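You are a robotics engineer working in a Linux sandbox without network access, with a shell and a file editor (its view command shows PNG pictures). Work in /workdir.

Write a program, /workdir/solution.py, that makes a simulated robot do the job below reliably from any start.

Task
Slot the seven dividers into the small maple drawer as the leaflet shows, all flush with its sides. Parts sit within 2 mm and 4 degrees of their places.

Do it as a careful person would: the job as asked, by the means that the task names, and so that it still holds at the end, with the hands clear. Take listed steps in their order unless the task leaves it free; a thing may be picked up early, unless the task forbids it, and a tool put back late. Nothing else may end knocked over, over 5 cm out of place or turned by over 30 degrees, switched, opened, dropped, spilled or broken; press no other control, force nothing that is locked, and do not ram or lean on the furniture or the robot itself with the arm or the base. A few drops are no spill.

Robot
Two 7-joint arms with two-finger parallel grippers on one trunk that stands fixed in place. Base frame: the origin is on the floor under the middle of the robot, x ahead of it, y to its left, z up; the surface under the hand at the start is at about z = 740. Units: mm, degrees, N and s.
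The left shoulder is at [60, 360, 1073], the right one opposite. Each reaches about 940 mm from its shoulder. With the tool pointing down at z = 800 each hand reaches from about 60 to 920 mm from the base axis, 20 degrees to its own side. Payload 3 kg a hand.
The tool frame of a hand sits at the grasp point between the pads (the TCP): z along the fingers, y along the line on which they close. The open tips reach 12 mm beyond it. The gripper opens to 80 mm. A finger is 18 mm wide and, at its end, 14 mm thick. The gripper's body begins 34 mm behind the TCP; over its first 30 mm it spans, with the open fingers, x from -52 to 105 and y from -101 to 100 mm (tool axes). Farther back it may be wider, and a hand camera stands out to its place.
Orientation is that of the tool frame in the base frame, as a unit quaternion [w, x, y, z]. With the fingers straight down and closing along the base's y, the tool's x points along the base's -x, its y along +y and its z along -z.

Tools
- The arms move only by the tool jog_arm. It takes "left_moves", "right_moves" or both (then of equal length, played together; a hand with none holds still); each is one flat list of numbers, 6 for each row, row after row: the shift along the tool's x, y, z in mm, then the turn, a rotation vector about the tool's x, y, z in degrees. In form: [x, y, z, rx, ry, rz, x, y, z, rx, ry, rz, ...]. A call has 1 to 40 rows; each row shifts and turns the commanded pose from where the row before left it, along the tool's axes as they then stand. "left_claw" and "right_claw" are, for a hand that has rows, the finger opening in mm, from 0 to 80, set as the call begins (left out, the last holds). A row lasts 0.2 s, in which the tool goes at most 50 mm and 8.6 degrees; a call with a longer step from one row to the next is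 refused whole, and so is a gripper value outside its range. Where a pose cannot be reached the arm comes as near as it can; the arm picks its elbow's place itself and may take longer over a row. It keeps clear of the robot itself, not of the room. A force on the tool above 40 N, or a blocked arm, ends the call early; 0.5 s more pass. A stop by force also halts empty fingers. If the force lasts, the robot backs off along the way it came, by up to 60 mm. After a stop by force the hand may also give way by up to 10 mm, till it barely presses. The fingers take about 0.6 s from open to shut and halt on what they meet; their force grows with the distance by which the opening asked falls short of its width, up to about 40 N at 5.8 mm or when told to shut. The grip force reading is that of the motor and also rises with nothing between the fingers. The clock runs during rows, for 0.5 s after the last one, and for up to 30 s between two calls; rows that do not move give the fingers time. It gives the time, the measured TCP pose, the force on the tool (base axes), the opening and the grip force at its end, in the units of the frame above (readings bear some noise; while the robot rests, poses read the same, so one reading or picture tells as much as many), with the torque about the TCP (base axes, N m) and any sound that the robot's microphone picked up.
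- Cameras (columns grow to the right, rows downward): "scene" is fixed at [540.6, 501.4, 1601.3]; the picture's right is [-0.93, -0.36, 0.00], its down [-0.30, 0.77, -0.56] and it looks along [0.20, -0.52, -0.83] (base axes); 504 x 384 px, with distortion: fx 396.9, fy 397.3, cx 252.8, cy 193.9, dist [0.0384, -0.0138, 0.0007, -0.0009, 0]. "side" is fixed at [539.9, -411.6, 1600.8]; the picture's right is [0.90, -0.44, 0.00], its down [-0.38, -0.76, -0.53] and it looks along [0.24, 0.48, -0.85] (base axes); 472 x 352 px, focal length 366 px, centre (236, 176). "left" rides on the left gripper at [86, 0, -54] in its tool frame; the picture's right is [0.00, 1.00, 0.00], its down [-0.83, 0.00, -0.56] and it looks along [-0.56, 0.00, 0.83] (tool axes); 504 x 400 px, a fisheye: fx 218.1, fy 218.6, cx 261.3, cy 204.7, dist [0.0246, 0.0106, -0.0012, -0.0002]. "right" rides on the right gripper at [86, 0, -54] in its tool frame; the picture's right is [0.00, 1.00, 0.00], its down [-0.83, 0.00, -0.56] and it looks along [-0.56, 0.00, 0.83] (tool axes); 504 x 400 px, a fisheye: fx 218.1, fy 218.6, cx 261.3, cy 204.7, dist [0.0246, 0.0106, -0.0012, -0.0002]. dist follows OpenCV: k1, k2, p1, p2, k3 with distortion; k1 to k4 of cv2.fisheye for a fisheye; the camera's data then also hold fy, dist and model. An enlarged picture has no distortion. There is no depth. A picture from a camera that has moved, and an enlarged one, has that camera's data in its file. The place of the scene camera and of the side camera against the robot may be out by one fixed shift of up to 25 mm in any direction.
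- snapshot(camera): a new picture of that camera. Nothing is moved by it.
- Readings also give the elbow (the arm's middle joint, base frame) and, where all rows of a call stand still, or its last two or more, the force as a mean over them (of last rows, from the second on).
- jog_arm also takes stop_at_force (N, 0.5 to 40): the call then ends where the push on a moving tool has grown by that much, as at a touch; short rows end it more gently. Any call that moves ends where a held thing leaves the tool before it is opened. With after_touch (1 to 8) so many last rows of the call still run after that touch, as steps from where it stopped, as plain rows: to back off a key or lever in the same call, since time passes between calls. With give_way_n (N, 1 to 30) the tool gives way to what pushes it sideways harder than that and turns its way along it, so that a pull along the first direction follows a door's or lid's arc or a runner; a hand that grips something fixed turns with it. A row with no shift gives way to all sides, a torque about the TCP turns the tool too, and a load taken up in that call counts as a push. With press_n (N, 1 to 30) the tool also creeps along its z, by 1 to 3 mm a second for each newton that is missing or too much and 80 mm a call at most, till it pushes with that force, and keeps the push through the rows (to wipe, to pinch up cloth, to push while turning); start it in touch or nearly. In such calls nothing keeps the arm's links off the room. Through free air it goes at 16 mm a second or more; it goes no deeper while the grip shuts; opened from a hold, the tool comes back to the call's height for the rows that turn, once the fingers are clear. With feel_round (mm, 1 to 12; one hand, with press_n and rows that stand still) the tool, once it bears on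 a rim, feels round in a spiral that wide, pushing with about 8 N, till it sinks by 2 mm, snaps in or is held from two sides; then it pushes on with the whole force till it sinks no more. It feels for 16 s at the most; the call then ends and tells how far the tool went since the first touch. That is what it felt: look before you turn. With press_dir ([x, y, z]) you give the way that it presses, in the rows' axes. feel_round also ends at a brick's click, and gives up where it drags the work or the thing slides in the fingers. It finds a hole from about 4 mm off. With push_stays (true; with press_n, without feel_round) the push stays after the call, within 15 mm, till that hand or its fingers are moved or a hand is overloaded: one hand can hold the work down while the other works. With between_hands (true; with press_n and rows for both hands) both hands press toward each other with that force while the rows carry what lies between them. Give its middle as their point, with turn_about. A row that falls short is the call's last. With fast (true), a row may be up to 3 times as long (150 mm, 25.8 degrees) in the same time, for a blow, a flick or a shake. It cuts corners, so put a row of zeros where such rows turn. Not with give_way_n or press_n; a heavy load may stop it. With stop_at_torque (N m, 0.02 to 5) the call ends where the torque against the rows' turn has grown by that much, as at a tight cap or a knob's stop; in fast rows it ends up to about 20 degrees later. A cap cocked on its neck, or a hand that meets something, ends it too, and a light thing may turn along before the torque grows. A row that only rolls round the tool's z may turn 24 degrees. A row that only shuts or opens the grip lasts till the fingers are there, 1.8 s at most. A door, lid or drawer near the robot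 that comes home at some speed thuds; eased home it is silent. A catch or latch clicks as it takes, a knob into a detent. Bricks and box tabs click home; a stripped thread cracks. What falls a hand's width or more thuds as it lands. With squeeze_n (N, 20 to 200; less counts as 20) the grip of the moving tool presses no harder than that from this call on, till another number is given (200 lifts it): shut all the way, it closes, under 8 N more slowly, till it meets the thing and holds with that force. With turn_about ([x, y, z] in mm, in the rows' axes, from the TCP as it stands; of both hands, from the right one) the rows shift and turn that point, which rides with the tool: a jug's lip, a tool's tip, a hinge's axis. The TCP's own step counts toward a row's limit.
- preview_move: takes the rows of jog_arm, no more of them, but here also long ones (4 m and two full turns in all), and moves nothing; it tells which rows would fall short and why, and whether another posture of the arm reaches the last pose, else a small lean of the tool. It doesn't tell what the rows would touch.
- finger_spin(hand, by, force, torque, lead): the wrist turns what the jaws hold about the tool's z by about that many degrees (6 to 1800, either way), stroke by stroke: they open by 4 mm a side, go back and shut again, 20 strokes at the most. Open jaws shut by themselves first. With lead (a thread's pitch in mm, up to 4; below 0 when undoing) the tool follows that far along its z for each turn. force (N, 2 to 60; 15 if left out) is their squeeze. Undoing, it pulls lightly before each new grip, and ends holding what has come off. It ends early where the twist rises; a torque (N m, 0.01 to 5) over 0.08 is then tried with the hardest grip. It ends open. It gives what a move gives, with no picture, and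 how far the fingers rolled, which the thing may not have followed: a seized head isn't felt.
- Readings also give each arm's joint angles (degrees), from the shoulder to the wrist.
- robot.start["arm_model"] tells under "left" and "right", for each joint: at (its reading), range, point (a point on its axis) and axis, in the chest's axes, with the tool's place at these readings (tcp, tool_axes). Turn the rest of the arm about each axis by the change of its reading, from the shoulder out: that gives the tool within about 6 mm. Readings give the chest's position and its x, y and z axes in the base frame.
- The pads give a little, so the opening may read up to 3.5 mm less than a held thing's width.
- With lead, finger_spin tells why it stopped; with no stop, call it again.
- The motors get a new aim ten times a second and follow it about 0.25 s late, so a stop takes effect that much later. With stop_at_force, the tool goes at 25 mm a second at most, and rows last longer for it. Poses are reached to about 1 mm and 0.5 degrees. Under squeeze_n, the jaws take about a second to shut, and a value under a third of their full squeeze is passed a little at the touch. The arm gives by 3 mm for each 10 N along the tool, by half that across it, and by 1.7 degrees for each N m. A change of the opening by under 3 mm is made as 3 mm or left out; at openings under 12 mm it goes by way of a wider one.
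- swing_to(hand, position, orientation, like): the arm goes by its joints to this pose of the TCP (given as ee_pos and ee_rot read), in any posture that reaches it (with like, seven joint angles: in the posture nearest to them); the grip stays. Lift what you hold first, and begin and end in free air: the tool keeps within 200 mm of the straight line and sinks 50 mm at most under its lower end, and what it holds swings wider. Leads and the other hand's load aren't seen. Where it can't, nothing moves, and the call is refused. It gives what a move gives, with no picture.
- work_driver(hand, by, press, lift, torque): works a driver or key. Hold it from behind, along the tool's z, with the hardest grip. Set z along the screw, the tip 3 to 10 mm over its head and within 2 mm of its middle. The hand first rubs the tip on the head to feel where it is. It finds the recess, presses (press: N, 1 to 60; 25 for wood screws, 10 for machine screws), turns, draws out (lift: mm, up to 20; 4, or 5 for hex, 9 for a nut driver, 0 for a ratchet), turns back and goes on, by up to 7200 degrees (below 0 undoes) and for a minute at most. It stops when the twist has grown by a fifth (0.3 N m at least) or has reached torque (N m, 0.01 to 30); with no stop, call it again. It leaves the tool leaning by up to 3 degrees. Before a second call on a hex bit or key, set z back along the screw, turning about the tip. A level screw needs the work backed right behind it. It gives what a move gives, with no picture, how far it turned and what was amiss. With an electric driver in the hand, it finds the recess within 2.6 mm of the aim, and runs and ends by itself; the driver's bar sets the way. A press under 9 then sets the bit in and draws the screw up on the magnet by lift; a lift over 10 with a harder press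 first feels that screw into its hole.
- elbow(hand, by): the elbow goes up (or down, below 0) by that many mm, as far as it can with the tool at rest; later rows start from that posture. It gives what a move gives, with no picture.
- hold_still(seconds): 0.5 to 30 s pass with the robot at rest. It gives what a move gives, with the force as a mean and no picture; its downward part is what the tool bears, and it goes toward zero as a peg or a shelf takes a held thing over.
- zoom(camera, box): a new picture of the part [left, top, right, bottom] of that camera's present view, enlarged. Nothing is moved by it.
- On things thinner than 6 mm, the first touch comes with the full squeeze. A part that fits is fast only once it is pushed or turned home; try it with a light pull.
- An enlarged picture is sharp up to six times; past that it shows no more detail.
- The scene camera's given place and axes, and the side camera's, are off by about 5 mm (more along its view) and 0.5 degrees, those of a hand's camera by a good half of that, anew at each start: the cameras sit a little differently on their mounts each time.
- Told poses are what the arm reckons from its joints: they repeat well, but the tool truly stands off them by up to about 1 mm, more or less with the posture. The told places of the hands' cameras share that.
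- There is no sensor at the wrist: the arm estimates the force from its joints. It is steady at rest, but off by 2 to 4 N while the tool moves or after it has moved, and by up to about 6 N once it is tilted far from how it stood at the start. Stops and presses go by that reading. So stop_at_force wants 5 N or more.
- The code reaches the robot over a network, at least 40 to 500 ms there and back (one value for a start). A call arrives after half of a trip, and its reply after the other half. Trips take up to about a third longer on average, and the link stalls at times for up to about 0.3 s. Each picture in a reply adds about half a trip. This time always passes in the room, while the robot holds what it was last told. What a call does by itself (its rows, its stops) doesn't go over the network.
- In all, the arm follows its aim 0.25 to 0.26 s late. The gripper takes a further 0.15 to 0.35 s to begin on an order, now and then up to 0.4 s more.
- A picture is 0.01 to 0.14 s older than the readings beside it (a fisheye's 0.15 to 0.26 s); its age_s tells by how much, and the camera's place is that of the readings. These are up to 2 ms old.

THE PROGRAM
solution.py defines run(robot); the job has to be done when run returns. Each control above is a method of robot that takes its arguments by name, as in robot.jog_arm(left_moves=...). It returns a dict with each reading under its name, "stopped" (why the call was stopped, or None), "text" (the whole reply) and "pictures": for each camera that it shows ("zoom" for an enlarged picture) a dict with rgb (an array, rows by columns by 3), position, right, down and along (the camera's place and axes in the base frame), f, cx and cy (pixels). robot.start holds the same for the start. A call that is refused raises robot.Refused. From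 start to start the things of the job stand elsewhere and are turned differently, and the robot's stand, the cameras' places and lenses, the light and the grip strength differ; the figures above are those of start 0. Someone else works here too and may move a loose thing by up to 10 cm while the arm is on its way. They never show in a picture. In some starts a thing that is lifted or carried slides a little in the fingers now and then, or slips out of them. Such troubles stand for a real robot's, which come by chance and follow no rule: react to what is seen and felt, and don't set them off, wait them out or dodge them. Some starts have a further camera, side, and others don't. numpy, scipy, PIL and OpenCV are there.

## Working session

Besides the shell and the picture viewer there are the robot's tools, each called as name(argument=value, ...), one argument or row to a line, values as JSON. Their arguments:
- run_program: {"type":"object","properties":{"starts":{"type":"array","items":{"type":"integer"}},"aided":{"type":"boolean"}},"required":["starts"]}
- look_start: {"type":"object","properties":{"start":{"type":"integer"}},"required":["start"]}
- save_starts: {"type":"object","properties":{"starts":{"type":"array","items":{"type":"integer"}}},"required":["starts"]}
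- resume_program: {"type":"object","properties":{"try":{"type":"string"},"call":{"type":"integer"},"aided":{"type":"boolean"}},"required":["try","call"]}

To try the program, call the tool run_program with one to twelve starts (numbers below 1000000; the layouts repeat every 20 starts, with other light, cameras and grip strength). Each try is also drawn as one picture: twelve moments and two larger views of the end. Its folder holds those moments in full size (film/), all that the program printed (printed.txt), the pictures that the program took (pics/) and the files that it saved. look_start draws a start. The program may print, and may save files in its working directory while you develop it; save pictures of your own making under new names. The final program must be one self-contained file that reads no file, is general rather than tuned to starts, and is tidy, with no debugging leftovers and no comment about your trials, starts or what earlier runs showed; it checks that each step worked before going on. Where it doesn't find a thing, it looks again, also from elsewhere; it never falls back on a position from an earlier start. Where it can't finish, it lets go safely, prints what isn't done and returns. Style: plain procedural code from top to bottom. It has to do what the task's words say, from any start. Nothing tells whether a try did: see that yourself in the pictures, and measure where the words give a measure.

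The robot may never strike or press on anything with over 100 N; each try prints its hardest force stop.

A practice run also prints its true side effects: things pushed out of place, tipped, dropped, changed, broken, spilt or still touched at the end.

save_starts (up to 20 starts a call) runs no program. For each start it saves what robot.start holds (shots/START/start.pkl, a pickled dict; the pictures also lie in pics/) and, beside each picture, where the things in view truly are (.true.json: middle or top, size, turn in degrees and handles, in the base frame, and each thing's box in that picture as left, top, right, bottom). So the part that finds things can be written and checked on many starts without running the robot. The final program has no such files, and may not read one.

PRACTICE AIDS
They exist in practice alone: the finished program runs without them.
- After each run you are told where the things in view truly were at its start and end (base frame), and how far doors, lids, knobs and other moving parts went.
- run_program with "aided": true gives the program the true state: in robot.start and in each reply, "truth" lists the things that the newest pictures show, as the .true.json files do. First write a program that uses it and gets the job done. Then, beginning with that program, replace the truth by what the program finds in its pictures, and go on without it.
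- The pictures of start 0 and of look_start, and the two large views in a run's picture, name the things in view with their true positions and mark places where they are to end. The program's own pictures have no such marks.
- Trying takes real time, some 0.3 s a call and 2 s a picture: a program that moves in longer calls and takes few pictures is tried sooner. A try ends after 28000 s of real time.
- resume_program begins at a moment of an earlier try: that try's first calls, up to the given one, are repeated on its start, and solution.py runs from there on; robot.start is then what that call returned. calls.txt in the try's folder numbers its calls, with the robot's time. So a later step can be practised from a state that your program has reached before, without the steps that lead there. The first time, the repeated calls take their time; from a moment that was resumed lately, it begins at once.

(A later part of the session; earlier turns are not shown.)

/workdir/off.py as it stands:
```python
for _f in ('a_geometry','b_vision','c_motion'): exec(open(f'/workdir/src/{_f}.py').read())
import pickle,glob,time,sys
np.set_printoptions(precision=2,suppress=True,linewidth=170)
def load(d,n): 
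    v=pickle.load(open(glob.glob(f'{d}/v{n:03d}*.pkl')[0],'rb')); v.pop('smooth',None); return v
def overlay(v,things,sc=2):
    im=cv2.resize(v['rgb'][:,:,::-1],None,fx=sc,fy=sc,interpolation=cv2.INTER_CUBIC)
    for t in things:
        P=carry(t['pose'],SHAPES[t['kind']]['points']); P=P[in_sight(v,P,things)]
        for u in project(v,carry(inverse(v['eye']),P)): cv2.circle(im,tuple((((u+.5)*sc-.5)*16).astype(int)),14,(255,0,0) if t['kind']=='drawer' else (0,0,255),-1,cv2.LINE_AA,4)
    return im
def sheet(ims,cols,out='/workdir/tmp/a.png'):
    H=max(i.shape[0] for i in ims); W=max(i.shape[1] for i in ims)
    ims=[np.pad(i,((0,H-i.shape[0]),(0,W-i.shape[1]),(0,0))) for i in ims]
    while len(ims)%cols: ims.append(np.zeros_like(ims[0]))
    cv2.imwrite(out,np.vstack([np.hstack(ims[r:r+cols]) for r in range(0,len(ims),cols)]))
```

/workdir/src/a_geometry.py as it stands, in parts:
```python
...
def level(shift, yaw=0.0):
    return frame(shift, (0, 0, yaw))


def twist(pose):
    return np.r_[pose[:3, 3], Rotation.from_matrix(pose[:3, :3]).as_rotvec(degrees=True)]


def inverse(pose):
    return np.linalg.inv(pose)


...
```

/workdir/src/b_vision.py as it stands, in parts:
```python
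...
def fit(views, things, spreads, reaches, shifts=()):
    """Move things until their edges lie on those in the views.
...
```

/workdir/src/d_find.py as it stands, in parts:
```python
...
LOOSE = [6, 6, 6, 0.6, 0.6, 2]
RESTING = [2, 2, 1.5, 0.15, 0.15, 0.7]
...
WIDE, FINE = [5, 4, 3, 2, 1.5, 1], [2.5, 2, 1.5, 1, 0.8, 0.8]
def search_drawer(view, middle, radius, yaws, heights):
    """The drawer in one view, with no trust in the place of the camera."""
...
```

View /workdir/tmp/a.png

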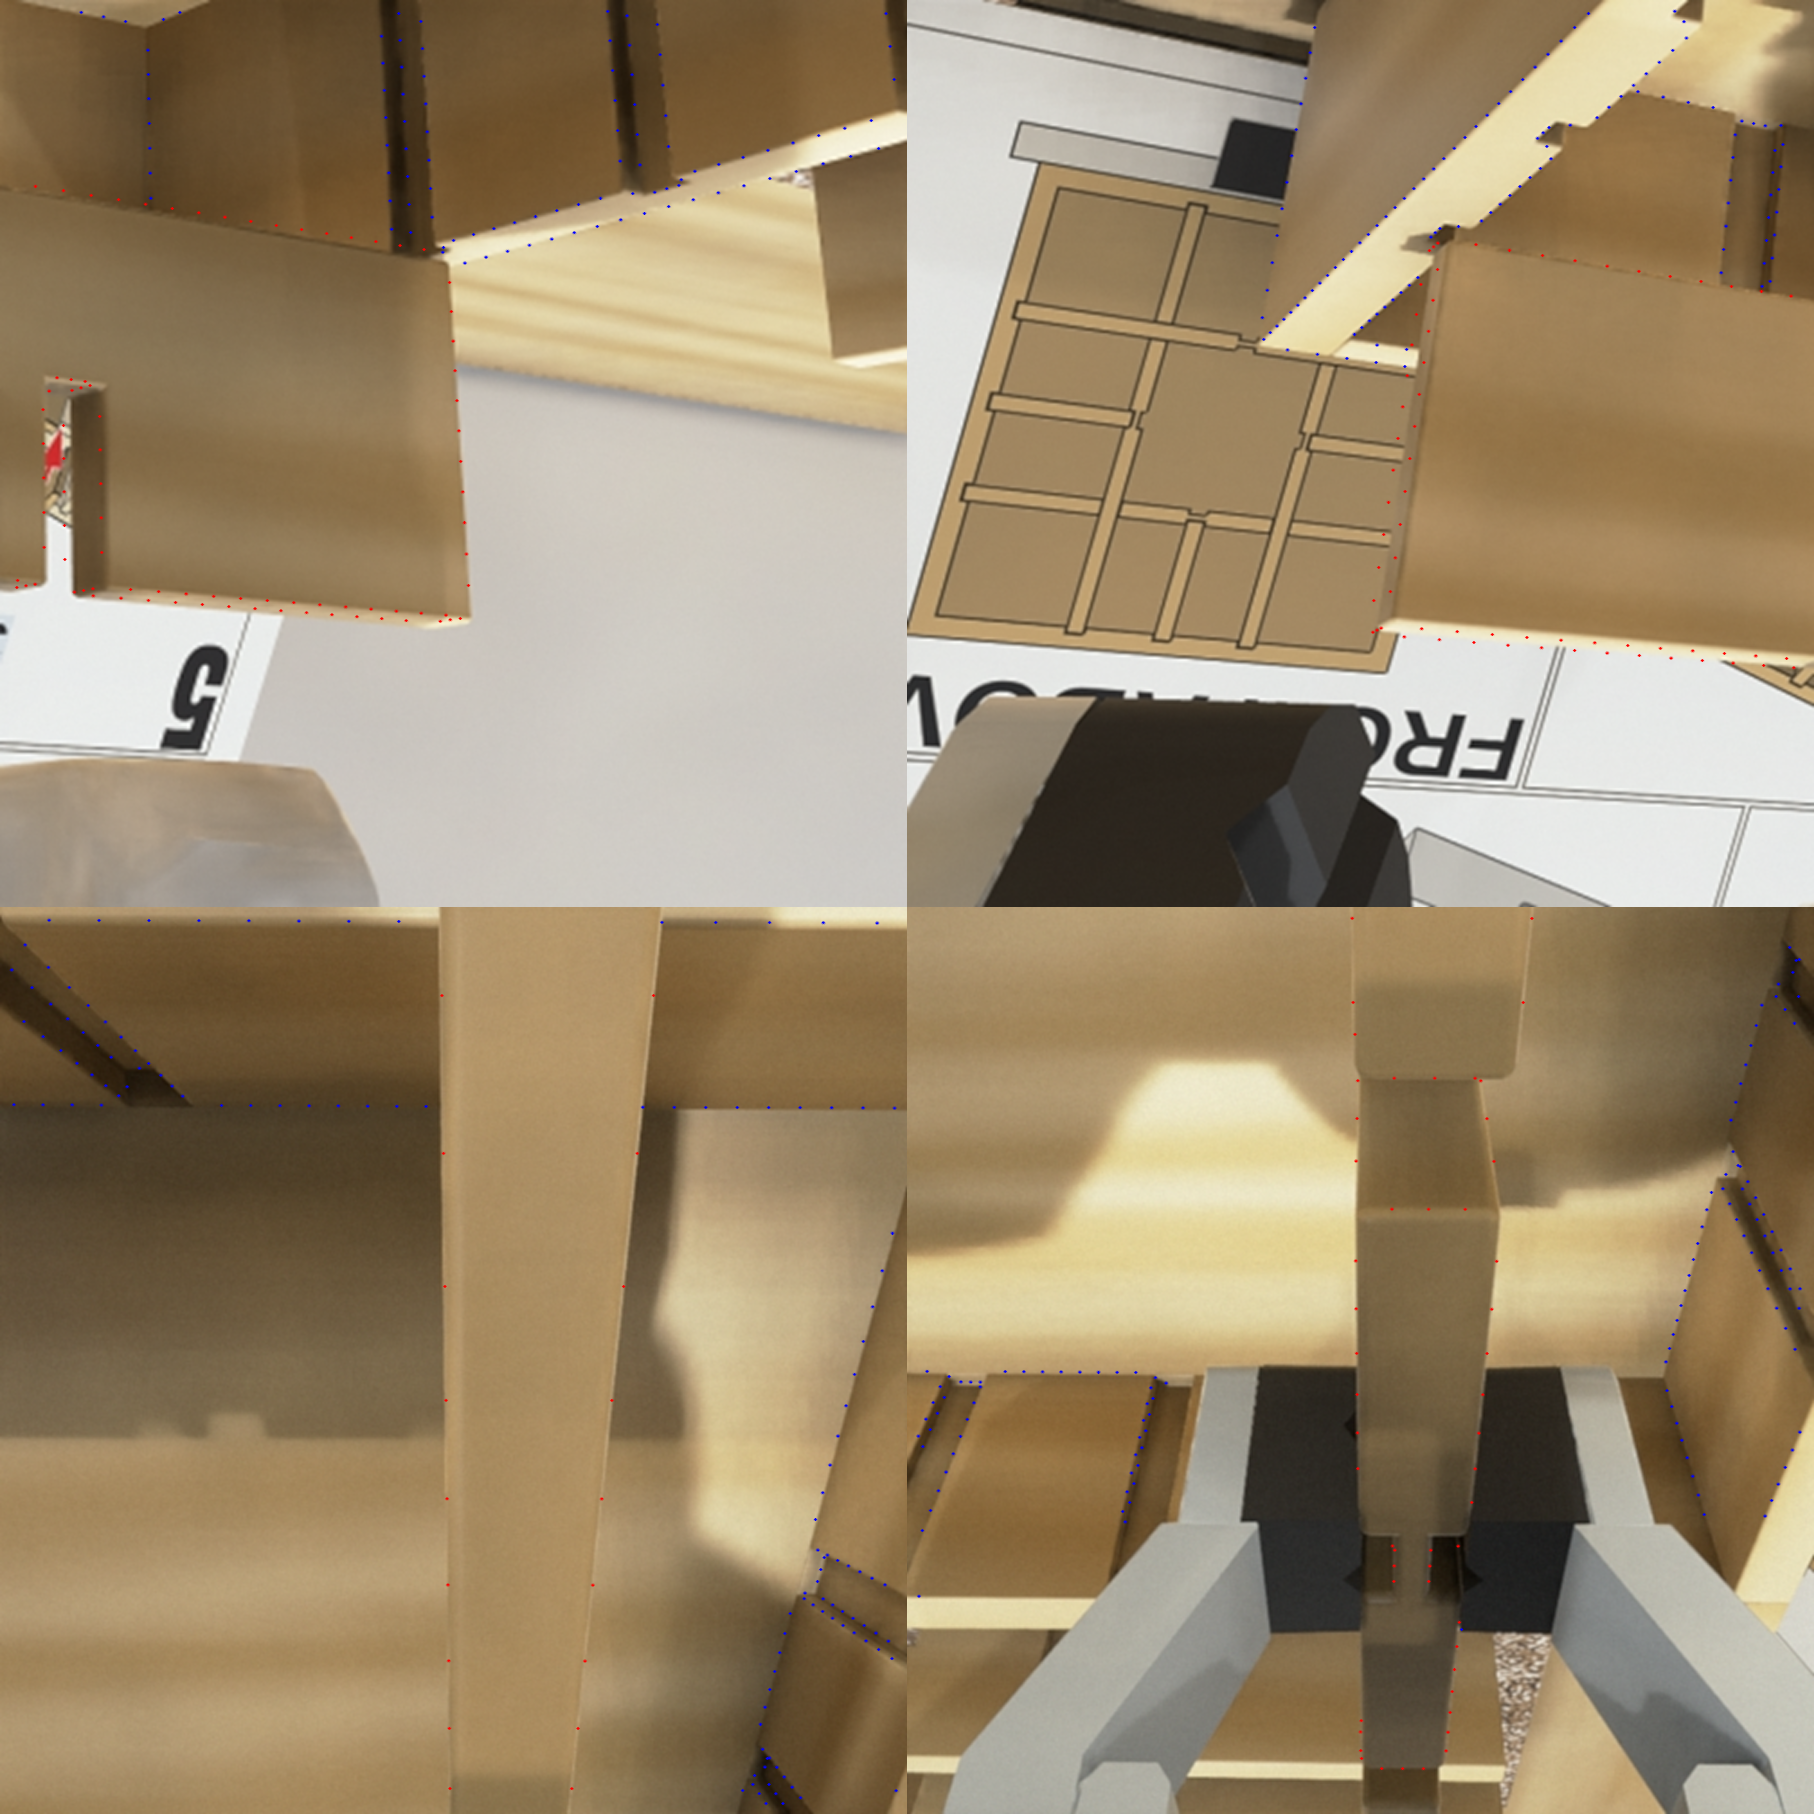

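```bash
cd /workdir; cat > t_after.py <<'E'
from off import *
exec(open('src/d_find.py').read())
d='runs/006_start19'
ims=[]
for n in (22,23,27):
    v=load(d,n)
    dr=search_drawer(v,(624.6,-10.3),110,np.arange(-20,20,1.5),[804])
    print(twist(dr['pose']),dr['match'],dr['seen'])
    ims.append(overlay(v,[dr],1.8))
ims.append(overlay(load(d,30),[],1.8))
sheet(ims,2)
E
python t_after.py; ls runs/006_start19/film
```

```text
[624.82 -10.42 803.89  -0.03  -0.12   1.35] 0.7831603229527105 867
[620.97 -13.96 803.62  -0.07  -0.17   1.33] 0.8083657587548638 1028
[626.7  -69.14 803.77   0.03  -0.    -8.19] 0.5354223433242506 734
00_0s.png
01_29s.png
02_52s.png
03_78s.png
04_103s.png
05_163s.png
06_221s.png
07_280s.png
08_358s.png
09_473s.png
10_555s.png
11_683s.png
```

View /workdir/tmp/a.png

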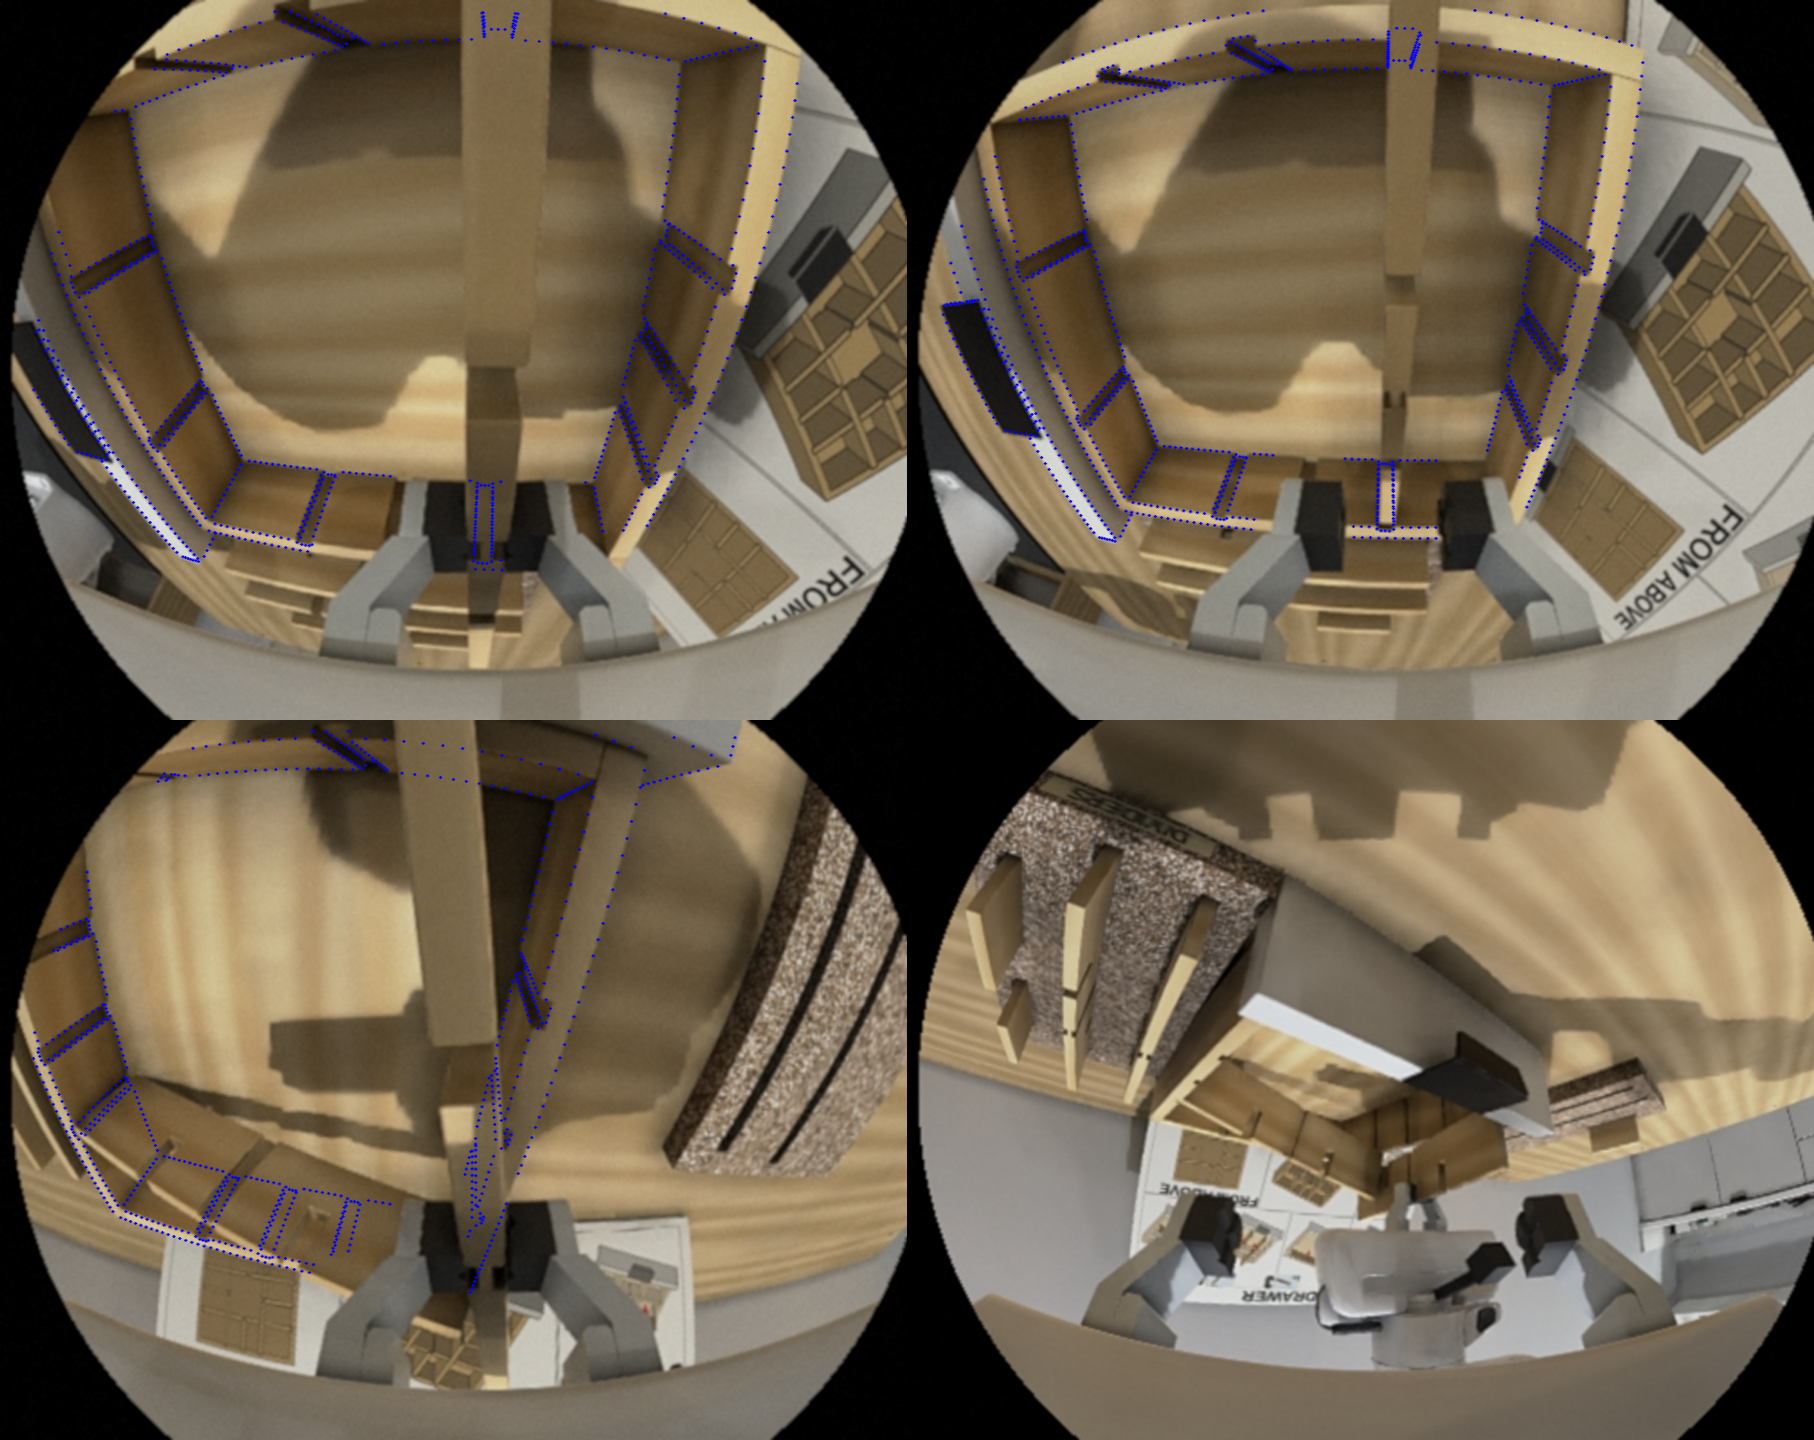

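```bash
cd /workdir; cat > t_after.py <<'E'
from off import *
d='runs/006_start19'
ims=[]
for n in (24,26):
    v=load(d,n)
    dr={'kind':'drawer','pose':level((620.97,-13.96,803.6),1.33)}
    ims.append(overlay(v,[dr],1.8))
for f in ('05_163s','06_221s'): ims.append(cv2.resize(cv2.imread(f'{d}/film/{f}.png'),(900,700)))
sheet(ims,2)
E
python t_after.py; sed -n 62,76p runs/006_start19/calls.txt; ls runs/006_start19/pics | head -5
```

```text
62 164.4 s jog_arm
63 165.9 s jog_arm
64 166.2 s snapshot
65 170.1 s jog_arm
66 173.3 s jog_arm
67 173.5 s snapshot
68 173.9 s zoom
69 176.0 s jog_arm
70 177.8 s jog_arm
71 179.3 s jog_arm
72 180.5 s jog_arm
73 180.7 s snapshot
74 182.6 s jog_arm
75 186.3 s jog_arm
76 189.5 s jog_arm
000_left.json
000_left.png
000_right.json
000_right.png
000_scene.json
```

View /workdir/tmp/a.png

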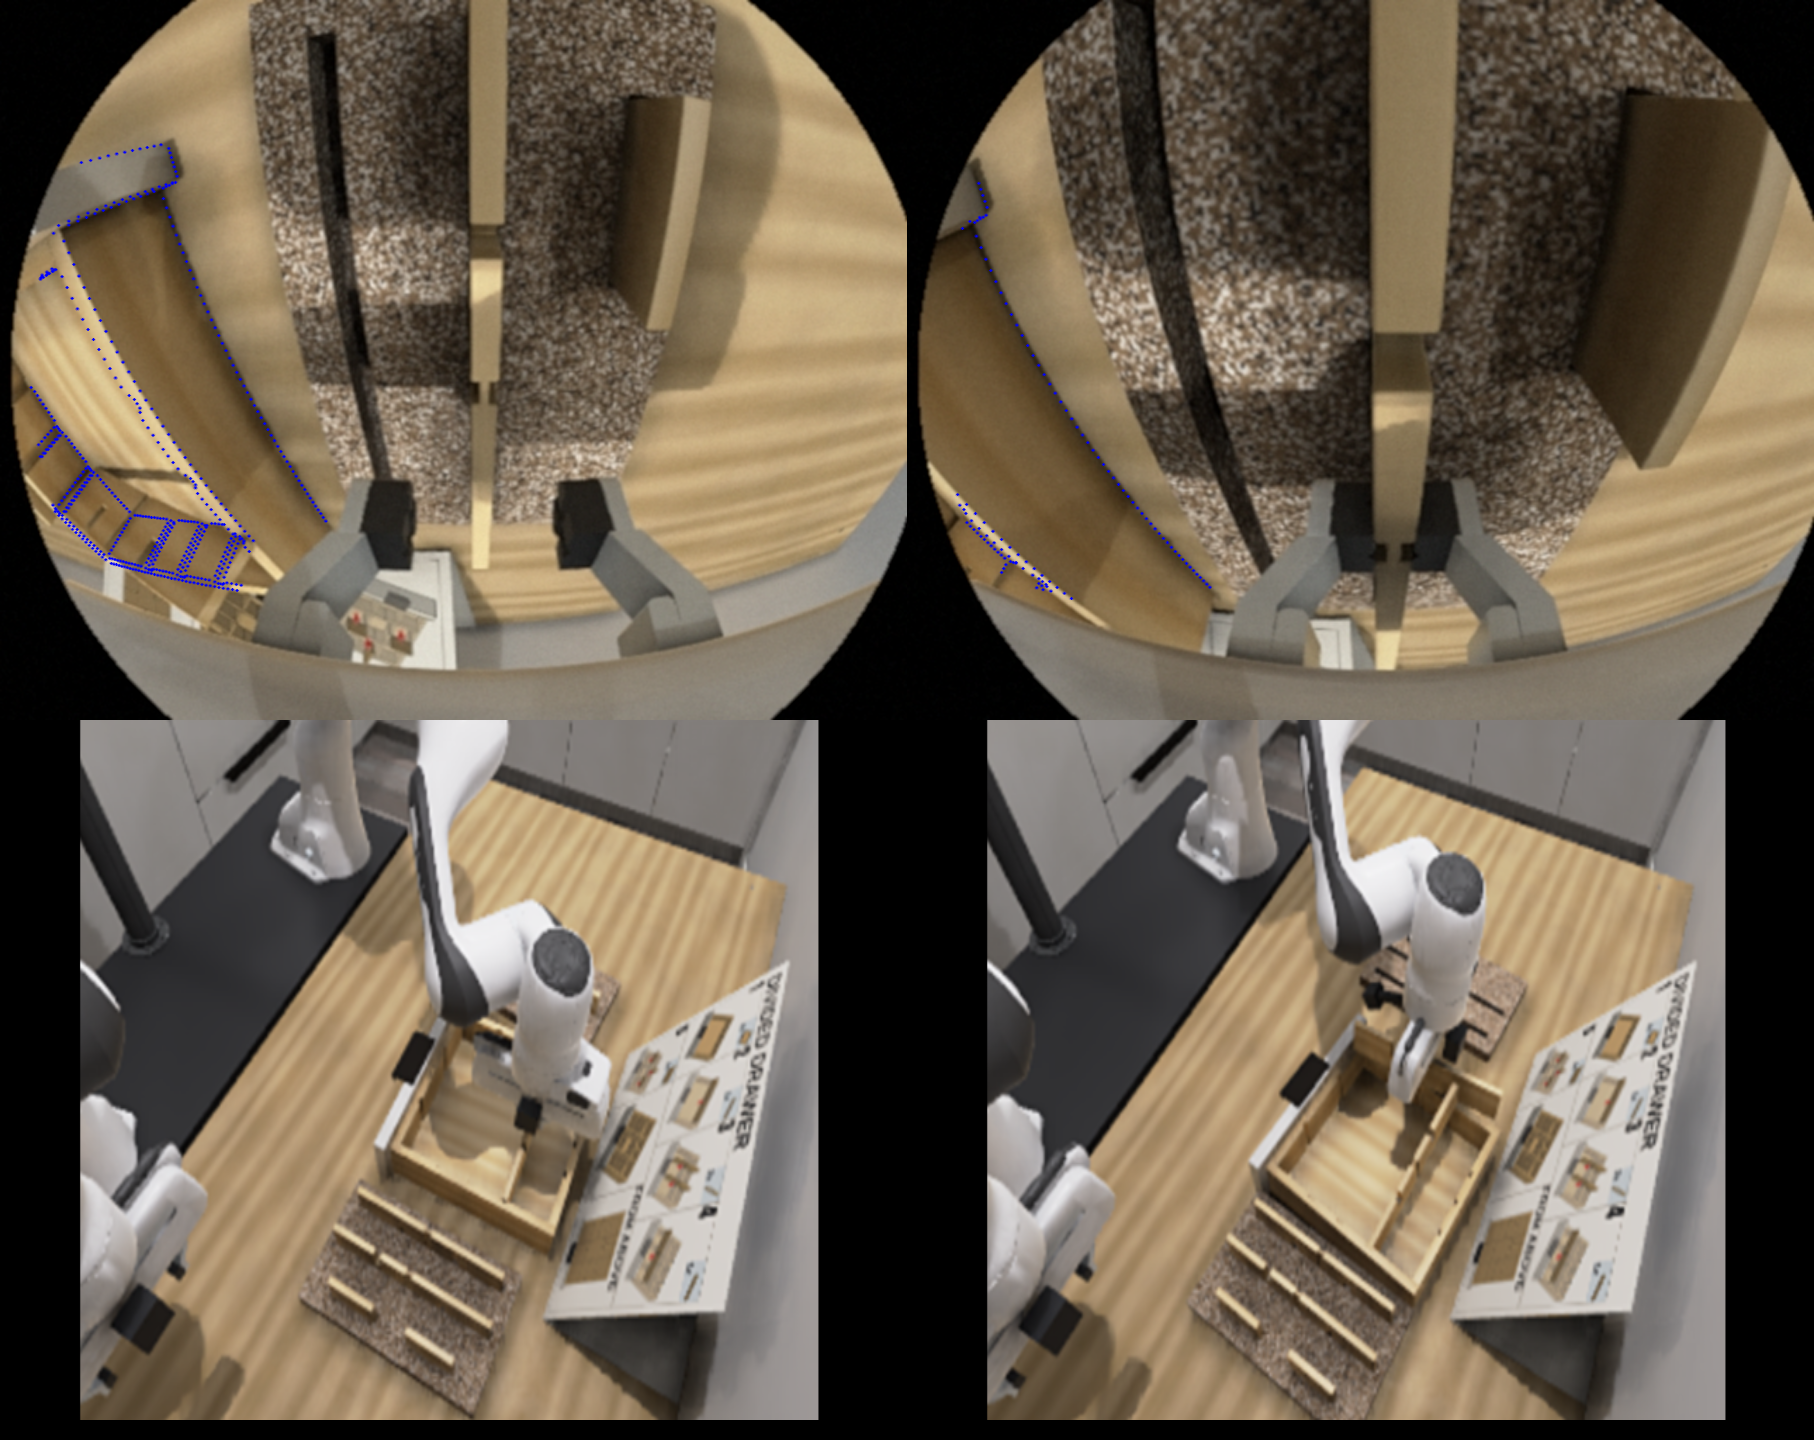

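```bash
cd /workdir; cat > t_after.py <<'E'
from off import *
exec(open('src/d_find.py').read())
d='runs/006_start19'
ims=[]
for n,g in ((23,level((620.97,-13.96,803.62),1.33)),(24,level((620.97,-13.96,803.62),1.33)),(30,level((626.7,-69.14,803.77),-8.19))):
    v=load(d,n)
    dr={'kind':'drawer','pose':g}
    fit([v],[dr],[LOOSE if n==30 else RESTING],WIDE)
    best=None
    for z in (5,10,15,20,25):
        p={'kind':'cross up','pose':dr['pose']@level((51,0,z),-90)}
        fit([v],[p,dr],[[.5,.5,4,.5,2,.2]],WIDE[1:])
        print(n,z,twist(inverse(dr['pose']@level((51,0,0),-90))@p['pose']),round(p['match'],2),p['seen'],dr['match'])
        if best is None or p['match']>best['match']: best=p
    ims.append(overlay(v,[dr,best],1.8))
sheet(ims,2)
E
python t_after.py
```

```text
23 5 [-0.01  0.22  5.81  0.08  0.15  0.36] 0.51 225 0.8103112840466926
23 10 [ 0.08  0.2  12.83  0.1   0.97  0.35] 0.51 225 0.8103112840466926
23 15 [-0.16  0.21 14.72  0.08 -0.55  0.35] 0.51 226 0.8103112840466926
23 20 [-0.11  0.19 20.59  0.07  1.53  0.33] 0.57 218 0.8103112840466926
23 25 [ 0.07  0.15 28.24  0.09  1.25  0.32] 0.58 218 0.8103112840466926
24 5 [ 0.06 -0.15  4.79 -0.14  0.09  0.02] 0.18 199 0.4438405797101449
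24 10 [ 0.04  0.02  9.67  0.09 -0.02  0.02] 0.18 197 0.4438405797101449
24 15 [ 0.07 -0.23 14.42 -0.18 -0.08 -0.01] 0.25 197 0.4438405797101449
24 20 [-0.22  0.3  19.29 -0.01 -0.04 -0.03] 0.24 197 0.4438405797101449
24 25 [-0.21  0.26 24.69 -0.04  0.03 -0.02] 0.22 196 0.4438405797101449
30 5 [-0.25 -0.13  5.01 -0.04 -0.01  0.01] 0.2 226 0.5484221980413493
30 10 [-0.07 -0.03 10.25 -0.02  0.47 -0.  ] 0.28 229 0.5484221980413493
30 15 [-0.04 -0.06 14.97 -0.07 -0.42  0.02] 0.22 233 0.5484221980413493
30 20 [-0.09 -0.08 20.17 -0.02 -0.2   0.01] 0.32 236 0.5484221980413493
30 25 [ 0.07 -0.05 24.4  -0.15  0.03  0.02] 0.31 240 0.5484221980413493
```

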